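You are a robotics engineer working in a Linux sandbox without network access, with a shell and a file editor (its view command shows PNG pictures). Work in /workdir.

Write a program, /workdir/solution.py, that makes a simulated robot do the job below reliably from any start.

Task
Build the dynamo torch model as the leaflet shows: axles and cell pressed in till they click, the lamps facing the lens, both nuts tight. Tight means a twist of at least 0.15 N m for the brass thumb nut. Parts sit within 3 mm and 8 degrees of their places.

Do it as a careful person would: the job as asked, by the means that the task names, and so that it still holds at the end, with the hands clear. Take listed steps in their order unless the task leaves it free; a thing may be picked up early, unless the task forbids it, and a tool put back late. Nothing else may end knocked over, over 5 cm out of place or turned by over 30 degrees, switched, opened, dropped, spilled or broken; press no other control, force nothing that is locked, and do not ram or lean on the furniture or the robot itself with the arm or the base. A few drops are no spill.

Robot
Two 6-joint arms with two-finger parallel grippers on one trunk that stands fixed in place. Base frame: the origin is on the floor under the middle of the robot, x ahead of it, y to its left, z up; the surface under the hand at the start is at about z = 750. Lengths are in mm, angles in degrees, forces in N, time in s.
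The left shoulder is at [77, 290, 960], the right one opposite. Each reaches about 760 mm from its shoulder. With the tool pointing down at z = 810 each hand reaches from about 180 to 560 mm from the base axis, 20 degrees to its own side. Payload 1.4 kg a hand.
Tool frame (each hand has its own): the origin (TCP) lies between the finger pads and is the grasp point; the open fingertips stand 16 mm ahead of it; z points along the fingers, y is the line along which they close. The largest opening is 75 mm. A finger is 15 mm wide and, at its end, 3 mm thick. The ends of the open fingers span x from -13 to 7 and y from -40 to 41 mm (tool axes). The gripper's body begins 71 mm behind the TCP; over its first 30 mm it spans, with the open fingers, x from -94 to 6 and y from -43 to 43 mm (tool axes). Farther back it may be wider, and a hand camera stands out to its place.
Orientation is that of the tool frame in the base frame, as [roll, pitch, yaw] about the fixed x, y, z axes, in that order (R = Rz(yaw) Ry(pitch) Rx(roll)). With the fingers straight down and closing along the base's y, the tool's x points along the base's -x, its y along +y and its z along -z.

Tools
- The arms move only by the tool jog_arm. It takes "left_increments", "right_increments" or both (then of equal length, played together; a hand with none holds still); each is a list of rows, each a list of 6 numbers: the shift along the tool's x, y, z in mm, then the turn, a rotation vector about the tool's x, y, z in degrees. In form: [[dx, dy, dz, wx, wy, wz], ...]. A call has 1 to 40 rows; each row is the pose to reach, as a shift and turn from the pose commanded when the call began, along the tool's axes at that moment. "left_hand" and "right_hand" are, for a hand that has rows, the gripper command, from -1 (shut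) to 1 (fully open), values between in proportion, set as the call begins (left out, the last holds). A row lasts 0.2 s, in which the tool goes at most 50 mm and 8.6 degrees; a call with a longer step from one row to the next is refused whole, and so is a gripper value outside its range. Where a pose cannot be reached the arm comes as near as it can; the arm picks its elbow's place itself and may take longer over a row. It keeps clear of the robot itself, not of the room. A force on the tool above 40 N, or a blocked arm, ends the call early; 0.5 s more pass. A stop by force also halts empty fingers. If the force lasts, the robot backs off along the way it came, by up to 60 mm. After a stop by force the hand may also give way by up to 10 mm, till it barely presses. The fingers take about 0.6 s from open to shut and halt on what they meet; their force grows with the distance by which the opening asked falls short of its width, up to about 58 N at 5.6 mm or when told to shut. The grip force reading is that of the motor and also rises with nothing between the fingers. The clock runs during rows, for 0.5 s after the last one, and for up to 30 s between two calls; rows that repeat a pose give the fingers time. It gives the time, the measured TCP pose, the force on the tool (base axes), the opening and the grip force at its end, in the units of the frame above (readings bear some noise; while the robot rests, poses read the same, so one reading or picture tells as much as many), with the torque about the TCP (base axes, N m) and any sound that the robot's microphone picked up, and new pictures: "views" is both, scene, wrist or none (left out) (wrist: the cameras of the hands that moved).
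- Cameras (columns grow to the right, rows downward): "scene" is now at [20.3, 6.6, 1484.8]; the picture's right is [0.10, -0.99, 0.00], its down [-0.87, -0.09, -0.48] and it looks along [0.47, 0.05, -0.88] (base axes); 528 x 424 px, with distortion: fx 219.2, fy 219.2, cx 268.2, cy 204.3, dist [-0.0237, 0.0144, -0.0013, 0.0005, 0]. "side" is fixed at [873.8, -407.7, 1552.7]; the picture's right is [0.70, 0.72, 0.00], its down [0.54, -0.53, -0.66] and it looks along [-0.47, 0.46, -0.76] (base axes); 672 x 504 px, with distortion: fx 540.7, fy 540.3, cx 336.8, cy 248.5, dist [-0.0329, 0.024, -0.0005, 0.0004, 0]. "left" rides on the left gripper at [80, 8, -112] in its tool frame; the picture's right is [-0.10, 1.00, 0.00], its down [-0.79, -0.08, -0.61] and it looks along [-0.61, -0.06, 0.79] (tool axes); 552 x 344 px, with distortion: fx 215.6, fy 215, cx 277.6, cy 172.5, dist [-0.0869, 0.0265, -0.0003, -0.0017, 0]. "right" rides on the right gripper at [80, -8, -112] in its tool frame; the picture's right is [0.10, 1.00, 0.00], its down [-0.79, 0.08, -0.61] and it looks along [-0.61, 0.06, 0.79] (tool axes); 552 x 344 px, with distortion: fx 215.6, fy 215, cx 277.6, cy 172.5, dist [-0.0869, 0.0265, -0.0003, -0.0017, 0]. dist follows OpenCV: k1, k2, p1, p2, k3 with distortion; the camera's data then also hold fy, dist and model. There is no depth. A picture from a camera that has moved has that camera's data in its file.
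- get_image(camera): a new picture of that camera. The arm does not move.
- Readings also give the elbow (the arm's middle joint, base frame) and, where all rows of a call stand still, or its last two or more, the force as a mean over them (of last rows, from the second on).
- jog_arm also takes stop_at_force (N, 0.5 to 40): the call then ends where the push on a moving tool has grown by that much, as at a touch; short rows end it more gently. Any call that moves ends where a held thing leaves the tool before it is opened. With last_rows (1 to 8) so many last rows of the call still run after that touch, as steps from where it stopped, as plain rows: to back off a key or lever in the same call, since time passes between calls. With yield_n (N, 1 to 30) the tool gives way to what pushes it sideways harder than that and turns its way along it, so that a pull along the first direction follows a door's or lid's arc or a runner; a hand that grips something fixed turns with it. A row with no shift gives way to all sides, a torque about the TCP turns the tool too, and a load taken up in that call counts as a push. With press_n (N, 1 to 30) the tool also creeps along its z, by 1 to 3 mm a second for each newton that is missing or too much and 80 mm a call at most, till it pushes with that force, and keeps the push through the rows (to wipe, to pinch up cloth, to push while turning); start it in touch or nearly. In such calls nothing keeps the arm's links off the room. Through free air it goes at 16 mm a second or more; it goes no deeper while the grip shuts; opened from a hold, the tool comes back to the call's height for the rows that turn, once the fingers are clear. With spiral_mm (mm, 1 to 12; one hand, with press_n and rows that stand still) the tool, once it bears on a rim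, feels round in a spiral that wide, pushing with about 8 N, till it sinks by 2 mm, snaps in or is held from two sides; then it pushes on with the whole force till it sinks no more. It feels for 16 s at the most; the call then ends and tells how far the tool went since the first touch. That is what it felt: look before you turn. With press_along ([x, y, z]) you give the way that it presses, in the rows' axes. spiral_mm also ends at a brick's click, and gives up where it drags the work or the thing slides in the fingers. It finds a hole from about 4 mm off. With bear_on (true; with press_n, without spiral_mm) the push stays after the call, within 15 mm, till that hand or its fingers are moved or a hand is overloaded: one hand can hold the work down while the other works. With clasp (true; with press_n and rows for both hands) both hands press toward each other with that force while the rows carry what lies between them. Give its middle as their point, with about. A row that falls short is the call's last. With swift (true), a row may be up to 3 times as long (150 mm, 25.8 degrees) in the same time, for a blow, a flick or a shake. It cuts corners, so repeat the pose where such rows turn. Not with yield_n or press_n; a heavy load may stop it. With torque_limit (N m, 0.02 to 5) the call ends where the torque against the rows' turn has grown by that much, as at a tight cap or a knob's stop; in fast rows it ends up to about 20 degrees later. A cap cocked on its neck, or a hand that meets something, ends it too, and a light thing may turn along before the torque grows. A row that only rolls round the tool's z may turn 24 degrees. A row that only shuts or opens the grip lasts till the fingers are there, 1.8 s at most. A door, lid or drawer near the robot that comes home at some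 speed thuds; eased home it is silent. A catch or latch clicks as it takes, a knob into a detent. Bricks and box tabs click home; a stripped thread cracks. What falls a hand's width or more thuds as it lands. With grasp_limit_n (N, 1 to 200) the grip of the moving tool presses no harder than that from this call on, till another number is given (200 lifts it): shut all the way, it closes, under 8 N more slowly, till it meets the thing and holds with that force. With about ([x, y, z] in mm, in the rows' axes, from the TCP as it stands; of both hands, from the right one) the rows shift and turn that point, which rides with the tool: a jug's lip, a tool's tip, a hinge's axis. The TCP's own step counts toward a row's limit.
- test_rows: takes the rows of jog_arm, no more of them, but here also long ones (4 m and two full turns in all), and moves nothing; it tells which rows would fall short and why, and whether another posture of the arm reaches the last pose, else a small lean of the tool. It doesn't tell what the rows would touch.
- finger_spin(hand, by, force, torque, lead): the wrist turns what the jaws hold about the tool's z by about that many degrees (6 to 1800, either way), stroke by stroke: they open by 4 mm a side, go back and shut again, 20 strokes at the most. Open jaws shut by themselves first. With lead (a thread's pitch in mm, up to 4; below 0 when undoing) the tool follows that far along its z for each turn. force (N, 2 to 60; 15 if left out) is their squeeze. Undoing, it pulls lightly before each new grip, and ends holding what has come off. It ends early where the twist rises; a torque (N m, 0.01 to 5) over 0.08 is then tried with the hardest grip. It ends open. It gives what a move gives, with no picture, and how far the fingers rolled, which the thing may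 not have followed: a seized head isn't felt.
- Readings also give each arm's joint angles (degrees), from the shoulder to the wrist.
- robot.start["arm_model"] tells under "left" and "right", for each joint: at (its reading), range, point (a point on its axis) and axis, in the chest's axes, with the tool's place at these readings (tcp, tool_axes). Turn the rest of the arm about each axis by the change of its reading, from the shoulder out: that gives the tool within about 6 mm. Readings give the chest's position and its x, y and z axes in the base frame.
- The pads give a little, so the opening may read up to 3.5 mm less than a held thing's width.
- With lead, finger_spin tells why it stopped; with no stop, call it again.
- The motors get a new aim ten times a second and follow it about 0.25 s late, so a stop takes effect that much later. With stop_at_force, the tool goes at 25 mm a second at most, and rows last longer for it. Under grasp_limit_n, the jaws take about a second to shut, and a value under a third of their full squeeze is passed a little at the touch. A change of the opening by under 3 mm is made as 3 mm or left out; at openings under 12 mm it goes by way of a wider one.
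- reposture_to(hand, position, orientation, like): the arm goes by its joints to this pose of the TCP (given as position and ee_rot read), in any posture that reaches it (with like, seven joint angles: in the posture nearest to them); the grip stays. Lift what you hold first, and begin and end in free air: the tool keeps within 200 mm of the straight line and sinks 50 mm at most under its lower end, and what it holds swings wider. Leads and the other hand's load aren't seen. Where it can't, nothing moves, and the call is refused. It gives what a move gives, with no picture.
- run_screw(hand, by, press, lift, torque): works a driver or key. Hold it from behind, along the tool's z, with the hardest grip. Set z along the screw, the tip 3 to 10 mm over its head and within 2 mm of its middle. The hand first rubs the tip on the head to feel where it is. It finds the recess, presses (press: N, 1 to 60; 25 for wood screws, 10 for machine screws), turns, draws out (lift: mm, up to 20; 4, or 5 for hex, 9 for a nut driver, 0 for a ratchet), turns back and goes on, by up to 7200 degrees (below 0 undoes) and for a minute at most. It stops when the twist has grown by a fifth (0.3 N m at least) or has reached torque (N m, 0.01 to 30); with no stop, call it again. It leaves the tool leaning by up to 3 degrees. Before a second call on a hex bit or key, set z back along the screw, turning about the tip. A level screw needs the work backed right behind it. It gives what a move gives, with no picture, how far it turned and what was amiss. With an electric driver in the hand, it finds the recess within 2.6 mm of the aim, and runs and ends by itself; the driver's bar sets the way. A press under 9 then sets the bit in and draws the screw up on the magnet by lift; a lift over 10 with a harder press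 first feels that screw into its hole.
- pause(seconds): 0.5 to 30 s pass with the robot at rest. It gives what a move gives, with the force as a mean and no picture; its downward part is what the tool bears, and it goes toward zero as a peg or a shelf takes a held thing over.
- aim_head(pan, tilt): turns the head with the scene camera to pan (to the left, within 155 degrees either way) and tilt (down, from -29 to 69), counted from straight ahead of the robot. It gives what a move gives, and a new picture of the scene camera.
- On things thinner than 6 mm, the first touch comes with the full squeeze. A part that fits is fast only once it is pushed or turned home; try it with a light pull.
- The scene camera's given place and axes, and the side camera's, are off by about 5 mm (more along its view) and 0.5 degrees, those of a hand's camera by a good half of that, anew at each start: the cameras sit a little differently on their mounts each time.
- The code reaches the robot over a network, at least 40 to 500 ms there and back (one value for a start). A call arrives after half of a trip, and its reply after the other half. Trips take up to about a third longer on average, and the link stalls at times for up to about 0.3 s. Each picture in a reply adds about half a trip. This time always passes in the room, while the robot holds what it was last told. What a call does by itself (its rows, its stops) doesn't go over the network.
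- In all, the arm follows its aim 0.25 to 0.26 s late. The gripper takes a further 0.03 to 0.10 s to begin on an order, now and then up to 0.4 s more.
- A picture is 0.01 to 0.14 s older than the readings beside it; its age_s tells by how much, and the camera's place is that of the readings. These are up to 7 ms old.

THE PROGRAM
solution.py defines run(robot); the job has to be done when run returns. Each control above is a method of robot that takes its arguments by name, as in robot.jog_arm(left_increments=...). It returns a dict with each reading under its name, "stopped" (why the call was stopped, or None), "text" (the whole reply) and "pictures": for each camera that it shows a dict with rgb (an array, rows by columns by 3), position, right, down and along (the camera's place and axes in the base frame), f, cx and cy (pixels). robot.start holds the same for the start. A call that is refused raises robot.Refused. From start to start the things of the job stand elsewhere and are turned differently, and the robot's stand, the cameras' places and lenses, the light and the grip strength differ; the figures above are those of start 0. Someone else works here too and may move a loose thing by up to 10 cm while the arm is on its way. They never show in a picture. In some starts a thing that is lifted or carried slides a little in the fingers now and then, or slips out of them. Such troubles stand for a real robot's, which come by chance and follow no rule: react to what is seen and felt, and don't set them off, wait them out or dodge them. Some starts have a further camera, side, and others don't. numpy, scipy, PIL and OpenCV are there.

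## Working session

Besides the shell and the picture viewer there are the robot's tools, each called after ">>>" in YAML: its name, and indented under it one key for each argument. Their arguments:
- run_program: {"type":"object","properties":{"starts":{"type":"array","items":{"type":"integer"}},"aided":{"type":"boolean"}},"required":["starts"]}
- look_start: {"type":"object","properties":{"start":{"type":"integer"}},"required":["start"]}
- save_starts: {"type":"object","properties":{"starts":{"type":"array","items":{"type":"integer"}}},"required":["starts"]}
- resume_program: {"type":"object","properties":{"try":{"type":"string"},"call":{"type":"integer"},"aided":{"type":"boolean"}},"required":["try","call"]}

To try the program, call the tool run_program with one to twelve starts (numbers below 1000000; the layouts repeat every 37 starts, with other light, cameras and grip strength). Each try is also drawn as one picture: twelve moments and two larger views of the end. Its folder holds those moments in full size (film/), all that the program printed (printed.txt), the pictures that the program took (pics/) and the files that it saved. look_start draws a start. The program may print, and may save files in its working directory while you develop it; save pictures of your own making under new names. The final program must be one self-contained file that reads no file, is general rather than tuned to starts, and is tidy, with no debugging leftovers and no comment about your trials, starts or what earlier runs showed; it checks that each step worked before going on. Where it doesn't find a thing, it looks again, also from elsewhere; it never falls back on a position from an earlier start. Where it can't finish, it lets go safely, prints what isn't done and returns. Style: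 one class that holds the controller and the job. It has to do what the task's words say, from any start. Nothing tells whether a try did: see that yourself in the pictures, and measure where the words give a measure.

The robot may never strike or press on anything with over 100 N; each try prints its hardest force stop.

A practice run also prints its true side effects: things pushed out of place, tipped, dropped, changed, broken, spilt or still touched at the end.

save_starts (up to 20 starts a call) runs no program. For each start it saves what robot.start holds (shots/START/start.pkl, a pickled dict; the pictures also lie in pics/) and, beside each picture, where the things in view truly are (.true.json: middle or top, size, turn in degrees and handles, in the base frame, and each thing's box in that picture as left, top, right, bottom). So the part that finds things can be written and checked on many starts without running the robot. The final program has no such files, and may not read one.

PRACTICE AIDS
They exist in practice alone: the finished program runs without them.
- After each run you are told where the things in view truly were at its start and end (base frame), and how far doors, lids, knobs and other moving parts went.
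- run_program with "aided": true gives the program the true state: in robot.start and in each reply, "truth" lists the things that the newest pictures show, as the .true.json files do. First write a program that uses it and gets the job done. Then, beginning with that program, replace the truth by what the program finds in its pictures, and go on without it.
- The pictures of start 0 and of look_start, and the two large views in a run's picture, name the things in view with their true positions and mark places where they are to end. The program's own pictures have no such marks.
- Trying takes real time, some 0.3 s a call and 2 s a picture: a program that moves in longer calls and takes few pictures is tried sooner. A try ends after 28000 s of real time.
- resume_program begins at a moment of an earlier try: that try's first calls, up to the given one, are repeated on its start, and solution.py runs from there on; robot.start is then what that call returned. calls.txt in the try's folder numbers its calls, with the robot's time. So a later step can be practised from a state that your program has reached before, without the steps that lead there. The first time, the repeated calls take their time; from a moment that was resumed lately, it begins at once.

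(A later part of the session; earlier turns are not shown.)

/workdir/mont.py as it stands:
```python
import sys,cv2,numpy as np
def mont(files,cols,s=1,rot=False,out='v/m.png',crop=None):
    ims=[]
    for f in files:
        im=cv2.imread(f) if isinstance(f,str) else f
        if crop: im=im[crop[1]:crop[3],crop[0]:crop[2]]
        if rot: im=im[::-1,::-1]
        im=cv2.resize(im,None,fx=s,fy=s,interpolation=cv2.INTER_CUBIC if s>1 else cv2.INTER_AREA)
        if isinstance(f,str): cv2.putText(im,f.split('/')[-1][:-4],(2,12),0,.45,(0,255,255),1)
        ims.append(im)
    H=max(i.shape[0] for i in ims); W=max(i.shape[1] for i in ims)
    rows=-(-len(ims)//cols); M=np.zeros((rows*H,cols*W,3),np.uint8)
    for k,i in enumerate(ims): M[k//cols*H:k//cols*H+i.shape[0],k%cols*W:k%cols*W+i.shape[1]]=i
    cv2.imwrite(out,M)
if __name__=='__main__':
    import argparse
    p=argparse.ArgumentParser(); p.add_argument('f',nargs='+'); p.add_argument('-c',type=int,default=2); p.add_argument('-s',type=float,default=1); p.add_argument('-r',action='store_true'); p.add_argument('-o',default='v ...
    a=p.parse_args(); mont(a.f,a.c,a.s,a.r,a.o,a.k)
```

```bash
cd /workdir && ls -la . src runs && wc -l *.py src/*.py
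```

```text
.:
total 637912
drwxr-xr-x  9 agent agent      4096 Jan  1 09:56 .
drwxr-xr-x 22 root  root       4096 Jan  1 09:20 ..
-rw-r--r--  1 agent agent 326547727 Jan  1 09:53 V.pkl
-rw-r--r--  1 agent agent 326555870 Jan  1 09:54 V2.pkl
drwxr-xr-x  2 agent agent      4096 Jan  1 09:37 __pycache__
-rw-r--r--  1 agent agent      2649 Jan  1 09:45 ba0.py
-rw-r--r--  1 agent agent      1531 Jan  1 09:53 ba1.py
-rw-r--r--  1 agent agent      1925 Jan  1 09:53 ba2.py
-rw-r--r--  1 agent agent      2635 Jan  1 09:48 casefit.py
-rw-r--r--  1 agent agent       288 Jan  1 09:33 crop.py
-rw-r--r--  1 agent agent      1084 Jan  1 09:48 dev.py
-rw-r--r--  1 agent agent      1351 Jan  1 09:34 geo.py
-rw-r--r--  1 agent agent       652 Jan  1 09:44 grid.py
-rw-r--r--  1 agent agent      1696 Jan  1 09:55 kin1.py
-rw-r--r--  1 agent agent      3099 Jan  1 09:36 lib.py
-rw-r--r--  1 agent agent      1095 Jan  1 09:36 mont.py
drwxr-xr-x  2 agent agent      4096 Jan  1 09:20 pics
-rw-r--r--  1 agent agent       845 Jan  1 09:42 rect.py
drwxr-xr-x 13 agent agent      4096 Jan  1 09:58 runs
drwxr-xr-x 39 agent agent      4096 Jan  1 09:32 shots
-rw-r--r--  1 agent agent      2272 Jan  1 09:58 solution.py
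drwxr-xr-x  2 agent agent      4096 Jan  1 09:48 src
drwxr-xr-x  3 agent agent      4096 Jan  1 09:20 start0
-rw-r--r--  1 agent agent      1360 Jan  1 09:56 t1.py
-rw-r--r--  1 agent agent       660 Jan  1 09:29 tab.py
-rw-r--r--  1 agent agent       792 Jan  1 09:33 tab2.py
drwxr-xr-x  2 agent agent      4096 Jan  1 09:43 v

runs:
total 52
drwxr-xr-x 13 agent agent 4096 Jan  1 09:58 .
drwxr-xr-x  9 agent agent 4096 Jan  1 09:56 ..
drwxr-xr-x  3 agent agent 4096 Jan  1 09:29 002_start1
drwxr-xr-x  4 agent agent 4096 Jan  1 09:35 004_start1
drwxr-xr-x  4 agent agent 4096 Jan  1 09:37 005_start1
drwxr-xr-x  4 agent agent 4096 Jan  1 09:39 006_start1
drwxr-xr-x  4 agent agent 4096 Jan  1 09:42 007_start1
drwxr-xr-x  4 agent agent 4096 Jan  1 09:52 008_start19
drwxr-xr-x  4 agent agent 4096 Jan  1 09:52 008_start3
drwxr-xr-x  4 agent agent 4096 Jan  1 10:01 009_start15
drwxr-xr-x  4 agent agent 4096 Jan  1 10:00 009_start26
drwxr-xr-x  4 agent agent 4096 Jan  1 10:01 009_start29
drwxr-xr-x  4 agent agent 4096 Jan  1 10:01 009_start7

src:
total 28
drwxr-xr-x 2 agent agent 4096 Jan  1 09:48 .
drwxr-xr-x 9 agent agent 4096 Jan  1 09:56 ..
-rw-r--r-- 1 agent agent 9562 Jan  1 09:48 a_geometry.py
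-rw-r--r-- 1 agent agent 6293 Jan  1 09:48 c_fit.py
   29 ba0.py
   22 ba1.py
   30 ba2.py
   29 casefit.py
    7 crop.py
   18 dev.py
   27 geo.py
   11 grid.py
   26 kin1.py
   59 lib.py
   18 mont.py
   16 rect.py
   34 solution.py
   18 t1.py
   17 tab.py
   14 tab2.py
  230 src/a_geometry.py
  110 src/c_fit.py
  715 total
```

```bash
cd /workdir && cat src/a_geometry.py src/c_fit.py
```

```text
"""Builds the dynamo torch model with two arms, guided by their wrist cameras."""
from types import SimpleNamespace as Record

import cv2
import numpy as np
from scipy.spatial.transform import Rotation

X, Y, Z = np.eye(3)


# ---------------------------------------------------------------- rigid frames (mm, degrees)

def turn(vector):
    """Rotation matrix of a rotation vector."""
    return cv2.Rodrigues(np.radians(np.asarray(vector, float)))[0]


def turn_of(matrix):
    """Rotation vector of a rotation matrix."""
    return Rotation.from_matrix(matrix[:3, :3]).as_rotvec(degrees=True)


def frame(place=(0, 0, 0), axes=None):
    pose = np.eye(4)
    pose[:3, 3] = place
    if axes is not None:
        pose[:3, :3] = axes
    return pose


def flat(x, y, z, yaw=0.0):
    """An upright frame, turned about the vertical."""
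    return frame((x, y, z), turn(Z * yaw))


def inverse(pose):
    return frame(-pose[:3, 3] @ pose[:3, :3], pose[:3, :3].T)


def carry(pose, points):
    """Points of a frame in the frame's parent."""
    return np.asarray(points, float) @ pose[:3, :3].T + pose[:3, 3]


def nudge(pose, step, pivot=None):
    """The pose shifted by step[:3] and turned by step[3:] about the pivot, in the parent's axes."""
    pivot = pose[:3, 3] if pivot is None else pivot
    axes = turn(step[3:])
    return frame(axes @ (pose[:3, 3] - pivot) + pivot + step[:3], axes @ pose[:3, :3])


def gap(goal, pose):
    """The step that nudges pose to goal."""
    return np.r_[goal[:3, 3] - pose[:3, 3], turn_of(goal[:3, :3] @ pose[:3, :3].T)]


def length(vector):
    return np.linalg.norm(vector, axis=-1)


def unit(vector):
    return vector / np.maximum(length(vector), 1e-9)[..., None]


def heading(vector):
    return np.degrees(np.arctan2(vector[1], vector[0]))


def wrap(angle, period=360.0):
    return (angle + period / 2) % period - period / 2


def angle_between(a, b):
    return np.degrees(np.arccos(np.clip(unit(a) @ unit(b), -1, 1)))


# ---------------------------------------------------------------- shapes: outlines raised to prisms

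def circle(radius, x=0.0, y=0.0):
    angle = np.linspace(0, 2 * np.pi, 4 * int(3.5 + radius / 5), endpoint=False)
    radius *= 1 + (np.pi / len(angle)) ** 2 / 3
    return np.c_[x + radius * np.cos(angle), y + radius * np.sin(angle)]


def oblong(x0, x1, y0, y1, corner=0.0):
    """A rectangle with rounded corners, counter-clockwise from the (x1, y0) corner."""
    points = []
    for k, (x, y) in enumerate(((x1 - corner, y0 + corner), (x1 - corner, y1 - corner),
                                (x0 + corner, y1 - corner), (x0 + corner, y0 + corner))):
        angle = np.radians(90 * k - 90 + np.linspace(0, 90, 6 if corner else 1))
        points += list(np.c_[x + corner * np.cos(angle), y + corner * np.sin(angle)])
    return np.array(points)


def prism(outline, z0, z1, colour, holes=(), pose=None, spacing=2.0):
    """A counter-clockwise outline with holes, raised from z0 to z1, and sample points along its rims."""
    loops = [np.asarray(outline, float)] + [np.asarray(hole, float)[::-1] for hole in holes]
    start = np.vstack(loops)
    side = np.vstack([np.roll(loop, -1, 0) - loop for loop in loops])
    before = np.vstack([loop - np.roll(loop, 1, 0) for loop in loops])
    counts = np.maximum(1, np.round(length(side) / spacing)).astype(int)
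    index = np.repeat(np.arange(len(start)), counts)
    share = np.concatenate([(np.arange(n) + 0.5) / n for n in counts])
    rim = start[index] + side[index] * share[:, None]
    return Record(pose=np.eye(4) if pose is None else pose, start=start, side=side, before=before,
                  low=np.r_[start.min(0), z0], high=np.r_[start.max(0), z1], colour=colour,
                  rim=rim, tangent=unit(side)[index], spacing=spacing)


def cross2(a, b):
    return a[..., 0] * b[..., 1] - a[..., 1] * b[..., 0]


def placed(shape, pose):
    """The prisms of a shape, each with its pose in the world."""
    return [(solid, pose @ solid.pose) for solid in shape]


def cast(solids, eye, rays):
    """For each ray: the distance to the first solid that it meets, that solid's index and the surface normal."""
    reach = np.full(len(rays), np.inf)
    which = np.full(len(rays), -1)
    normal = np.zeros((len(rays), 3))
    for number, (solid, pose) in enumerate(solids):
        axes = pose[:3, :3]
        origin = (eye - pose[:3, 3]) @ axes
        local = rays @ axes + 1e-9
        a, b = (solid.low - origin) / local, (solid.high - origin) / local
        enter, leave = np.minimum(a, b).max(1), np.maximum(a, b).min(1)
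        index = np.flatnonzero((enter <= leave) & (leave > 0) & (enter < reach))
        if not len(index):
            continue
        local = local[index]
        offset = solid.start - origin[:2]
        facing = cross2(offset, solid.side) < 0
        best, face = np.full(len(index), np.inf), np.zeros((len(index), 3))
        if facing.any():
            side, corner = solid.side[facing], offset[facing]
            slant = cross2(local[:, None], side)
            far = cross2(corner, side) / slant
            along = cross2(corner, local[:, None]) / slant
            height = origin[2] + far * local[:, 2:]
            far[(far < 0) | (along < 0) | (along > 1) | (height < solid.low[2]) | (height > solid.high[2])] = np.inf
            best = far.min(1)
            face[:, :2] = unit(side)[far.argmin(1)][:, ::-1] * (1, -1)
        if not solid.low[2] <= origin[2] <= solid.high[2]:
            above = origin[2] > solid.high[2]
            far = (b if above else a)[index, 2]
            spot = (local[:, :2] * far[:, None])[:, None] - offset
            straddle = (spot[..., 1] >= 0) != (spot[..., 1] >= solid.side[:, 1])
            left = (cross2(solid.side, spot) > 0) == (solid.side[:, 1] > 0)
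            cap = ((straddle & left).sum(1) % 2 == 1) & (far > 0) & (far < best)
            best[cap], face[cap] = far[cap], Z if above else -Z
        nearer = best < reach[index]
        index = index[nearer]
        reach[index], which[index], normal[index] = best[nearer], number, face[nearer] @ axes.T
    return reach, which, normal


def outline_points(solid, pose, eye):
    """Points and directions along the edges of a prism that can show from the eye."""
    origin = (eye - pose[:3, 3]) @ pose[:3, :3]
    facing = cross2(solid.tangent, solid.rim - origin[:2]) > 0
    points, tangents = [], []
    for z, cap in ((solid.low[2], origin[2] < solid.low[2]), (solid.high[2], origin[2] > solid.high[2])):
        shown = facing | cap
        points.append(np.c_[solid.rim[shown], np.full(shown.sum(), z)])
        tangents.append(np.c_[solid.tangent[shown], np.zeros(shown.sum())])
    offset = solid.start - origin[:2]
    corners = solid.start[(cross2(offset, solid.side) < 0) != (cross2(offset, solid.before) < 0)]
    count = max(1, round((solid.high[2] - solid.low[2]) / solid.spacing))
    for z in solid.low[2] + (np.arange(count) + 0.5) / count * (solid.high[2] - solid.low[2]):
        points.append(np.c_[corners, np.full(len(corners), z)])
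        tangents.append(np.tile(Z, (len(corners), 1)))
    return carry(pose, np.vstack(points)), np.vstack(tangents) @ pose[:3, :3].T


# ---------------------------------------------------------------- cameras

def make_view(picture):
    """A picture with its lens and the pose that the robot gives for it."""
    axes = Rotation.from_matrix(np.array([picture["right"], picture["down"], picture["along"]], float).T)
    return Record(rgb=picture["rgb"].astype(np.float32), pose=frame(picture["position"], axes.as_matrix()),
                  focal=np.array([picture["f"], picture.get("fy", picture["f"])], float),
                  centre=np.array([picture["cx"], picture["cy"]], float),
                  dist=np.array(picture.get("dist", np.zeros(5)), float), hidden=None, solids=[])


def distort(view, plain):
    k1, k2, p1, p2, k3 = view.dist
    x, y = plain[..., 0], plain[..., 1]
    r2 = x * x + y * y
    gain = 1 + r2 * (k1 + r2 * (k2 + r2 * k3))
    return np.stack([x * gain + 2 * p1 * x * y + p2 * (r2 + 2 * x * x),
                     y * gain + p1 * (r2 + 2 * y * y) + 2 * p2 * x * y], -1)


def project(view, points):
    local = (points - view.pose[:3, 3]) @ view.pose[:3, :3]
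    plain = np.clip(local[..., :2] / np.maximum(local[..., 2:], 1.0), -3, 3)
    return distort(view, plain) * view.focal + view.centre


def rays_of(view, pixels):
    seen = (np.asarray(pixels, float) - view.centre) / view.focal
    plain = seen.copy()
    for _ in range(6):
        plain += seen - distort(view, plain)
    return unit(np.concatenate([plain, np.ones_like(plain[..., :1])], -1)) @ view.pose[:3, :3].T


def on_level(view, pixels, z):
    """Where the rays through the pixels meet the height z."""
    rays, eye = rays_of(view, pixels), view.pose[:3, 3]
    return eye + rays * ((z - eye[2]) / np.minimum(rays[..., 2:], -1e-3))


def in_sight(view, pixels, border=2):
    """Which pixels lie in the picture and aren't covered by the hand."""
    rows, columns = view.rgb.shape[:2]
    u, v = np.round(pixels[..., 0]).astype(int), np.round(pixels[..., 1]).astype(int)
    inside = (u >= border) & (u < columns - border) & (v >= border) & (v < rows - border)
    if view.hidden is not None:
        inside &= ~view.hidden[np.clip(v, 0, rows - 1), np.clip(u, 0, columns - 1)]
    return inside


def sample(image, pixels):
    """Image values at a two-dimensional array of pixels."""
    return cv2.remap(image, pixels.astype(np.float32), None, cv2.INTER_LINEAR, borderMode=cv2.BORDER_REPLICATE)


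# ---------------------------------------------------------------- fitting shapes to pictures

def shade(solids, which, normal):
    """The colours that hit surfaces should show; NaN where that can't be told, as on bright metal."""
    table = np.array([COLOURS[solid.colour] for solid, _ in solids] + [COLOURS["table"]], float)
    upward = np.where(which < 0, 1.0, np.clip(normal[:, 2], 0, 1))
    return table[which] * (0.5 + 0.5 * upward)[:, None]


def find_edges(view, shape, pose, around=(), most=500):
    """The edge points of a shape that should show in a view, with the colour step expected across each."""
    eye, own = view.pose[:3, 3], placed(shape, pose)
    found = [outline_points(solid, place, eye) for solid, place in own]
    points, tangents = np.vstack([f[0] for f in found]), np.vstack([f[1] for f in found])
    pixels = project(view, points)
    run = project(view, points + tangents) - pixels
    keep = np.flatnonzero(in_sight(view, pixels, 4) & (length(run) > 0.15))
    keep = keep[::max(1, len(keep) // (2 * most))]
    points, tangents, pixels, run = points[keep], tangents[keep], pixels[keep], run[keep]
    across = unit(run)[:, ::-1] * (1, -1)
    solids = own + list(around) + view.solids
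    rays = rays_of(view, np.vstack([pixels - 0.8 * across, pixels, pixels + 0.8 * across]))
    reach, which, normal = cast(solids, eye, rays)
    colours = shade(solids, which, normal).reshape(3, -1, 3)
    reach, which = reach.reshape(3, -1), which.reshape(3, -1)
    distance = length(points - eye)
    mine = (which >= 0) & (which < len(own))
    covered = (reach[1] < distance - 0.8) | (~mine & (reach < distance - 4)).any(0)
    step = colours[2] - colours[0]
    unknown = np.isnan(step).any(1)
    strength = np.where(unknown, 0.3, length(np.nan_to_num(step)) / (length(np.nan_to_num(colours).sum(0)) / 3 + 30))
    outer = mine[0] != mine[2]
    keep = ~covered & (strength > 0.12) & (mine[0] | mine[2]) & ((which[0] != which[2]) | ~unknown)
    return Record(view=view, points=carry(inverse(pose), points[keep]), tangents=tangents[keep] @ pose[:3, :3],
                  step=unit(np.nan_to_num(step[keep])), unknown=unknown[keep], outer=outer[keep],
                  weight=np.minimum(length(run[keep]), 1.5))


def measure_edges(edges, pose, span):
    """For each edge point: its normal in the picture, and the contrast along it from -span to span pixels."""
    view, points = edges.view, carry(pose, edges.points)
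    pixels = project(view, points)
    along = unit(project(view, points + edges.tangents @ pose[:3, :3].T) - pixels)
    across = along[:, ::-1] * (1, -1)
    offsets = np.arange(-2 * span - 2, 2 * span + 3) / 2
    line = pixels[:, None] + across[:, None] * offsets[:, None]
    profile = sum(sample(view.rgb, line + k * along[:, None]) for k in (-1, 0, 1)) / 3
    step = profile[:, 4:] + profile[:, 3:-1] - profile[:, 1:-3] - profile[:, :-4]
    level = length(profile[:, 2:-2].mean(1))[:, None] + 60
    contrast = np.where(edges.unknown[:, None], length(step), (step * edges.step[:, None]).sum(2)) / (2 * level)
    return points, across, contrast * in_sight(view, line[:, 2:-2], 1)


def edge_offsets(contrast, span):
    """The likeliest edge in each contrast profile: its offset in pixels and how clear it is (0 to 1)."""
    offsets = np.arange(-2 * span + 1, 2 * span) / 2
    middle = contrast[:, 1:-1]
    peak = (middle >= contrast[:, :-2]) & (middle > contrast[:, 2:])
    merit = np.where(peak, np.minimum(middle, 0.1 + 0.4 * middle), 0) * np.exp(-(offsets / span) ** 2)
    best, rows = merit.argmax(1), np.arange(len(contrast))
    a, b, c = (contrast[rows, best + k] for k in range(3))
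    shift = np.clip(0.25 * (a - c) / np.minimum(a - 2 * b + c, -1e-6), -0.25, 0.25)
    return offsets[best] + shift, np.clip((b - 0.02) / 0.08, 0, 1) * (merit[rows, best] > 0)


def pixel_jacobian(view, points, across, pivot):
    """How far the points move along their normals in the picture for a nudge about the pivot."""
    pixels = project(view, points)
    shift = np.stack([((project(view, points + 0.1 * axis) - pixels) * across).sum(1) * 10 for axis in (X, Y, Z)], 1)
    return np.c_[shift, np.radians(np.cross(points - pivot, shift))]


def fit_shape(views, shape, pose, spread, around=(), spans=(6, 4, 3, 2, 2), home=None):
    """Moves a shape till its edges lie on those of the pictures.

    spread is how far it may be from home, as six standard deviations or as a covariance of the nudge.
    The result holds the pose, the share of edges that were found and the pose's information matrix.
    """
    home = pose if home is None else home
    spread = np.asarray(spread, float)
    prior = np.linalg.inv(spread) if spread.ndim == 2 else np.diag(spread ** -2.0)
    result = Record(pose=pose, share=0.0, count=0, information=np.zeros((6, 6)))
    edge_sets, drift = [], np.inf
    for span in spans:
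        if drift > 1.5:
            edge_sets, drift = [find_edges(view, shape, pose, around) for view in views], 0.0
            edge_sets = [edges for edges in edge_sets if len(edges.points) > 3]
            if not edge_sets:
                return result
        rows, misses, clear, weights = [], [], [], []
        for edges in edge_sets:
            points, across, contrast = measure_edges(edges, pose, span)
            miss, clarity = edge_offsets(contrast, span)
            rows.append(pixel_jacobian(edges.view, points, across, pose[:3, 3]))
            misses.append(miss)
            clear.append(clarity)
            weights.append(edges.weight)
        rows, misses, clear, weights = np.vstack(rows), *map(np.concatenate, (misses, clear, weights))
        step, pull = np.zeros(6), prior @ gap(home, pose)
        for scale in np.geomspace(span, max(0.6, span / 4), 6):
            weight = weights * clear / (1 + ((misses - rows @ step) / scale) ** 2) ** 2
            information = (rows * weight[:, None]).T @ rows
            step = np.linalg.solve(information + prior, rows.T @ (weight * misses) + pull)
        pose = nudge(pose, step)
        drift += np.abs(rows @ step).max()
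        found = weights * clear * np.exp(-((misses - rows @ step) / 1.2) ** 2)
        result = Record(pose=pose, share=found.sum() / weights.sum(), count=found.sum(), information=information)
    return result
```

```bash
cd /workdir && cat lib.py dev.py casefit.py ba1.py solution.py
```

```text
import numpy as np, pickle, os, time
from scipy.spatial.transform import Rotation as Rot
np.set_printoptions(precision=2,suppress=True,linewidth=160)
def rot(rpy): return Rot.from_euler('xyz',rpy,degrees=True).as_matrix()
def rv(v): return Rot.from_rotvec(np.asarray(v,float),degrees=True).as_matrix()
def vr(R): return Rot.from_matrix(R).as_rotvec(degrees=True)
DOWN=np.diag([-1.,1,-1])
def Rz(a): return rv([0,0,a])
def Ry(a): return rv([0,a,0])
def Rx(a): return rv([a,0,0])
J=[0,1,3,4,5,6]
class Arm:
    def __init__(s,start,h):
        m=start['arm_model'][h]; s.c=np.array(start['chest position'],float)
        s.q0=np.array(m['at'])[J]; s.rng=np.array(m['range'])[J]; s.pt=np.array(m['point'])[J]+s.c; s.ax=np.array(m['axis'])[J]
        s.ax/=np.linalg.norm(s.ax,axis=1)[:,None]
        s.tcp=np.array(m['tcp'])+s.c; s.R0=Rot.from_matrix(np.array(m['tool_axes']).T).as_matrix()
    def fk(s,q,jac=False):
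        R=np.eye(3); t=np.zeros(3); A=[];P=[]
        Rs=Rot.from_rotvec(s.ax*np.radians(q-s.q0)[:,None]).as_matrix()
        for i in range(6):
            A.append(R@s.ax[i]); P.append(R@s.pt[i]+t)
            t=t+R@(s.pt[i]-Rs[i]@s.pt[i]); R=R@Rs[i]
        p=R@s.tcp+t; R=R@s.R0
        if not jac: return p,R
        A=np.array(A);P=np.array(P)
        return p,R,np.vstack([np.cross(A,p-P).T*np.pi/180,A.T]),P
    def ik(s,p,R,q=None,margin=0):
        q=(s.q0 if q is None else q).copy()
        for i in range(60):
            pp,RR,Jm,_=s.fk(q,True); e=np.r_[p-pp,vr(R@RR.T)*3]; Jm[3:]*=3
            if np.abs(e).max()<.02: break
            d=np.linalg.solve(Jm.T@Jm+.05*np.eye(6),Jm.T@e); d*=min(1,20/np.abs(d).max())
            q=np.clip(q+d,s.rng[:,0]+margin,s.rng[:,1]-margin)
        return q,np.linalg.norm(e)
class C:
    def __init__(s,robot):
        s.r=robot; s.last=robot.start; s.log=[]
        s.cmd={h:s.meas(h) for h in('left','right')}
        if 'arm_model' in robot.start: s.arm={h:Arm(robot.start,h) for h in('left','right')}
    def meas(s,h): return np.array(s.last[h+'_position'],float),rot(s.last[h+'_ee_rot'])
    def q(s,h): return np.array(s.last[h+'_joint angles'])[J]
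    def rec(s,tag=None):
        s.log.append(dict(s.last,tag=tag,cmd=dict(s.cmd)))
    def save(s): pickle.dump(s.log,open('log.pkl','wb'))
    def move(s,h,p,R,step=30,hold=2,tag=None,quiet=False,**kw):
        p=np.array(p,float)
        q,e=s.arm[h].ik(p,R,s.q(h),1)
        if e>1: print('unreachable',h,p,q,e); return None
        p0,R0=s.cmd[h]; d=R0.T@(p-p0); w=vr(R0.T@R)
        n=int(max(1,np.ceil(np.linalg.norm(d)/step),np.ceil(np.linalg.norm(w)/7)))
        rows=[list(np.r_[d,w]*(i+1)/n) for i in range(n)]; rows+=[rows[-1]]*hold
        t=time.time()
        s.last=s.r.jog_arm(**{h+'_increments':[[float(x) for x in r] for r in rows]},**kw)
        s.cmd[h]=(p,R); s.rec(tag)
        pm,Rm=s.meas(h); e=pm-p; er=vr(Rm@R.T)
        if not quiet: print(h,np.round(p),'err',e.round(1),er.round(1),'F',s.last[h+'_wrist_force'],s.last['stopped'],'t',s.last['t'],'wall %.1f'%(time.time()-t))
        if np.linalg.norm(e)>15: s.cmd[h]=(pm,Rm)
        return s.last
import glob,pickle,json,sys,time,copy
import numpy as np,cv2
np.set_printoptions(precision=2,suppress=True,linewidth=170)
for f in sorted(glob.glob('/workdir/src/*.py')): exec(compile(open(f).read(),f,'exec'))
from mont import mont
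def draw(view,items,s=3,box=None,g=.8,dots=True):
    """items: list of (shape,pose[,around])"""
    H,W=view.rgb.shape[:2]; x0,y0,x1,y1=box or (0,0,W,H)
    M=np.array([[s,0,-x0*s],[0,s,-y0*s]],float)
    im=cv2.warpAffine(np.ascontiguousarray((255*(np.clip(view.rgb[:,:,::-1],0,255)/255)**g).astype(np.uint8)),M,(int((x1-x0)*s),int((y1-y0)*s)),flags=cv2.INTER_CUBIC)
    for k,it in enumerate(items):
        e=find_edges(view,*it,most=5000)
        for u in project(view,carry(it[1],e.points)):
            cv2.circle(im,(int((u[0]-x0)*s*16),int((u[1]-y0)*s*16)),12 if s>2 else 6,[(0,255,255),(255,0,255),(0,255,0),(0,0,255)][k%4],-1,cv2.LINE_AA,4)
    return im
def around_pt(view,p,r):
    u=project(view,np.array(p,float)); return (int(u[0]-r),int(u[1]-r),int(u[0]-r)+2*r,int(u[1]-r)+2*r)
def save(ims,cols,out='v/m.png'): mont(ims,cols,out=out)
from dev import *
import dev
from scipy.optimize import least_squares
nan=np.nan
dev.COLOURS=dict(table=(200,200,200),board=(215,195,155),brown=(150,110,85),blue=(65,110,175),steel=(nan,nan,nan),hole=(40,40,45))
P=dict(hb=20,hf=27,hr=36,hp=36,hs=39.5,hring=35,hpin=37.5,Lx=16.8,Ly=-23.7,Bx=-16.8,By=32.2,Ax=-69.5,Ay=17,SRx=65,SRy=13.7,SLx=-130,SLy=13.7,Cx=31.8,Cy=40.7,Px=-85.5,Py=-47.9,Qx=-84,Qy=-70,
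 sw0=44,sw1=75.4,sw2=-34.8,sw3=-13.7,l0=76.7,l1=94.3,l2=-16.7,l3=39.5,r0=98.2,r1=127.3,r2=-16.3,r3=39.5,e0=129.5,e1=140.9,e2=-16,e3=40,gR=5.5,gL=-74.6,yn=-42.5,yf=70,xl=-148,xr=148,cr=15,ci=11,rim=4,w=2.5,rh=4.6,ro=14,ri=11.5,rs=3,rp=3,bx=155,by=78,hst=91)
def case(p):
    g=Record(**p); S=3
    o=oblong(g.xl,g.xr,g.yn,g.yf,g.cr); i=oblong(g.xl+g.rim,g.xr-g.rim,g.yn+g.rim,g.yf-g.rim,g.ci)
    rim=np.vstack([[g.gR,g.yn],o,[g.gL,g.yn],[g.gL,g.yn+g.rim],i[::-1],[g.gR,g.yn+g.rim]])
    def pocket(a,b,c,d,h): return prism(oblong(a,b,c,d),g.hf,h,'blue',[oblong(a+g.w,b-g.w,c+g.w,d-g.w)],spacing=S)
    return [prism(oblong(-g.bx,g.bx,-g.by,g.by),0,g.hb,'brown',spacing=S),prism(o,g.hb,g.hf,'blue',[circle(g.rh,g.Lx,g.Ly),circle(g.rh,g.Bx,g.By),circle(g.rh,g.Ax,g.Ay)],spacing=S),prism(rim,g.hf,g.hr,'blue',spacing=S),
      pocket(g.sw0,g.sw1,g.sw2,g.sw3,g.hp),pocket(g.l0,g.l1,g.l2,g.l3,g.hs),pocket(g.r0,g.r1,g.r2,g.r3,g.hs),pocket(g.e0,g.e1,g.e2,g.e3,g.hs),
      prism(circle(g.ro,g.Cx,g.Cy),g.hf,g.hring,'blue',[circle(g.ri,g.Cx,g.Cy)]),
      prism(circle(g.rs,g.SRx,g.SRy),g.hf,g.hst,'steel'),prism(circle(g.rs,g.SLx,g.SLy),g.hf,g.hst,'steel'),prism(circle(g.rp,g.Px,g.Py),g.hb,g.hpin,'steel'),prism(circle(g.rp,g.Qx,g.Qy),g.hb,g.hpin,'steel')]
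if __name__=='__main__':
    log=pickle.load(open('runs/007_start1/log.pkl','rb'))
    L=[r for r in log if r.get('pictures') and 'left' in r['pictures']][:12]
    Tc=flat(355,145,760,-90); board=placed([prism(oblong(-375,375,-160,175),-10,0,'board',spacing=50)],Tc)
    V=[]
    for r in L:
        v=make_view(r['pictures']['left']); v.nom=v.pose.copy(); v.r=r
        d=v.rgb.max(2)<75; d[:130]=False; d=cv2.morphologyEx((d&(np.abs(v.rgb[...,2]-v.rgb[...,0])<14)).astype(np.uint8),cv2.MORPH_OPEN,np.ones((3,3))); d[250:]=1; v.hidden=cv2.dilate(d,np.ones((7,7)))>0
        v.pose=nudge(v.pose,np.array([4,-2,5,3,.8,-.4])); t=time.time()
        f=fit_shape([v],case(P),Tc,[10,10,10,3,3,3],board,spans=(14,10,8,6,4,3,2,2))
        v.pose=Tc@inverse(f.pose)@v.pose; print(gap(v.pose,v.nom),round(f.share,2),round(f.count),'%.2fs'%(time.time()-t)); V.append(v)
    pickle.dump(V,open('V.pkl','wb'))
    save([draw(V[k],[(case(P),Tc,board)],3,(80,0,480,190)) for k in (3,1,8,10)],1)
from casefit import *
def hide(v):
    d=v.rgb.max(2)<75; d[:130]=False; d=cv2.morphologyEx((d&(np.abs(v.rgb[...,2]-v.rgb[...,0])<14)).astype(np.uint8),cv2.MORPH_OPEN,np.ones((3,3))); d[235:,110:480]=1; v.hidden=cv2.dilate(d,np.ones((7,7)))>0
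V=[]
for run,c in(('007_start1',(355,145)),('008_start19',(405,45)),('008_start3',(355,95))):
    log=pickle.load(open(f'runs/{run}/log.pkl','rb')); Tc=flat(*c,760,-90); board=placed([prism(oblong(-375,375,-160,175),-10,0,'board',spacing=50)],Tc)
    for h in('left','right'):
        L=[r for r in log if r.get('pictures') and h in r['pictures'] and (r['tag']=='cal' or run[:3]=='007')]
        if run[:3]=='007': L=L[:12] if h=='left' else []
        prev=[np.zeros(6)]
        for r in L:
            v=make_view(r['pictures'][h]); v.nom=v.pose.copy(); v.r={k:x for k,x in r.items() if k!='pictures'}; v.h=h; v.run=run; v.Tc=Tc; v.board=board; hide(v)
            best=None
            for g in [np.median(prev,0)]+[np.median(prev,0)+np.r_[0,0,0,np.random.randn(3)*2.5] for _ in range(12)]:
                v.pose=nudge(v.nom,g)
                f=fit_shape([v],case(P),Tc,[10,10,10,3,3,3],board,spans=(14,10,8,6,4,3,2,2))
                if best is None or f.share>best[0].share: best=f,Tc@inverse(f.pose)@v.pose
                if f.share>.62: break
            f,v.pose=best; v.share=f.share
            if f.share>.55: prev.append(gap(v.pose,v.nom)); V.append(v)
        if L: print(run,h,len(prev)-1,len(L),np.mean(prev[1:],0),np.std(prev[1:],0))
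pickle.dump(V,open('V.pkl','wb'))
import sys; sys.path.insert(0,'/workdir')
from lib import *
def pose_for(h,t,yaw=0,tilt=0,dist=165,off=22,roll=0):
    R=Rz(yaw)@Ry(-tilt)@Rx(roll)@DOWN
    cam=np.array([80,8 if h=='left' else -8,-112.])
    d=np.array([-np.sin(np.radians(off)),0,np.cos(np.radians(off))])
    return np.array(t,float)-R@(cam+d*dist),R
def run(robot):
    c=C(robot); rng=np.random.default_rng(1)
    T=robot.start['truth']; case=[t for t in T if t['name']=='torch model case'][0]['centre']
    park={'left':[280,380,985],'right':[280,-330,985]}
    lens=[t for t in T if t['name']=='model lens'][0]['centre']; bx,by=lens[0]+18,lens[1]+340
    tg={'left':[t['centre'] for t in T if t['name'] in('toothed lever','copper coil','yellow gear','black pinion','short white pinion','model flywheel','clear cover')],
        'right':[t['centre'] for t in T if t['name'] in('red switch block','lamp board','model reflector','model lens','steel axle')]+[[bx-110,by-300,770],[bx+60,by-330,770],[bx-40,by-390,760]]}
    for h,o in(('left','right'),('right','left')):
        c.move(o,park[o],DOWN,quiet=True)
        for t in [case]*3+tg[h]:
          n=0
          for tries in range(400):
            if n>=(1 if t is case else 4): break
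            p,R=pose_for(h,t,rng.uniform(-130,130),rng.uniform(-15,45) if n%2 else rng.uniform(25,50),rng.uniform(165,200) if t is not case else 260,rng.uniform(10,25),rng.uniform(-25,25))
            pts=np.array([[0,40,16],[0,-40,16],[100,0,-100],[-94,43,-71],[-94,-43,-71]])@R.T+p
            if pts[:,2].min()<(862 if np.abs(p[:2]-case[:2]).max()<230 else 835) or p[0]>bx+200 or pts[:,0].min()<175: continue
            if np.linalg.norm(vr(R@c.cmd[h][1].T))>130: continue
            p0,R0=c.cmd[h]; ok=True; q=c.q(h)
            for s in np.linspace(.1,1,10):
                pp,RR=p0+(p-p0)*s,rv(vr(R@R0.T)*s)@R0
                q,e=c.arm[h].ik(pp,RR,q,4); ok&=e<.5 and (np.array([[0,40,16],[0,-40,16],[100,0,-100]])@RR.T+pp)[:,2].min()>(860 if np.abs(pp[:2]-case[:2]).max()<200 else 830)
                if not ok: break
            if not ok: continue
            c.move(h,p,R,views='wrist',tag=tuple(t),quiet=True,hold=3); n+=1
        p=c.cmd[h][0]; c.move(h,p+[0,0,20],c.cmd[h][1],quiet=True)
        c.move(h,park[h],DOWN,quiet=True)
    c.save()
```

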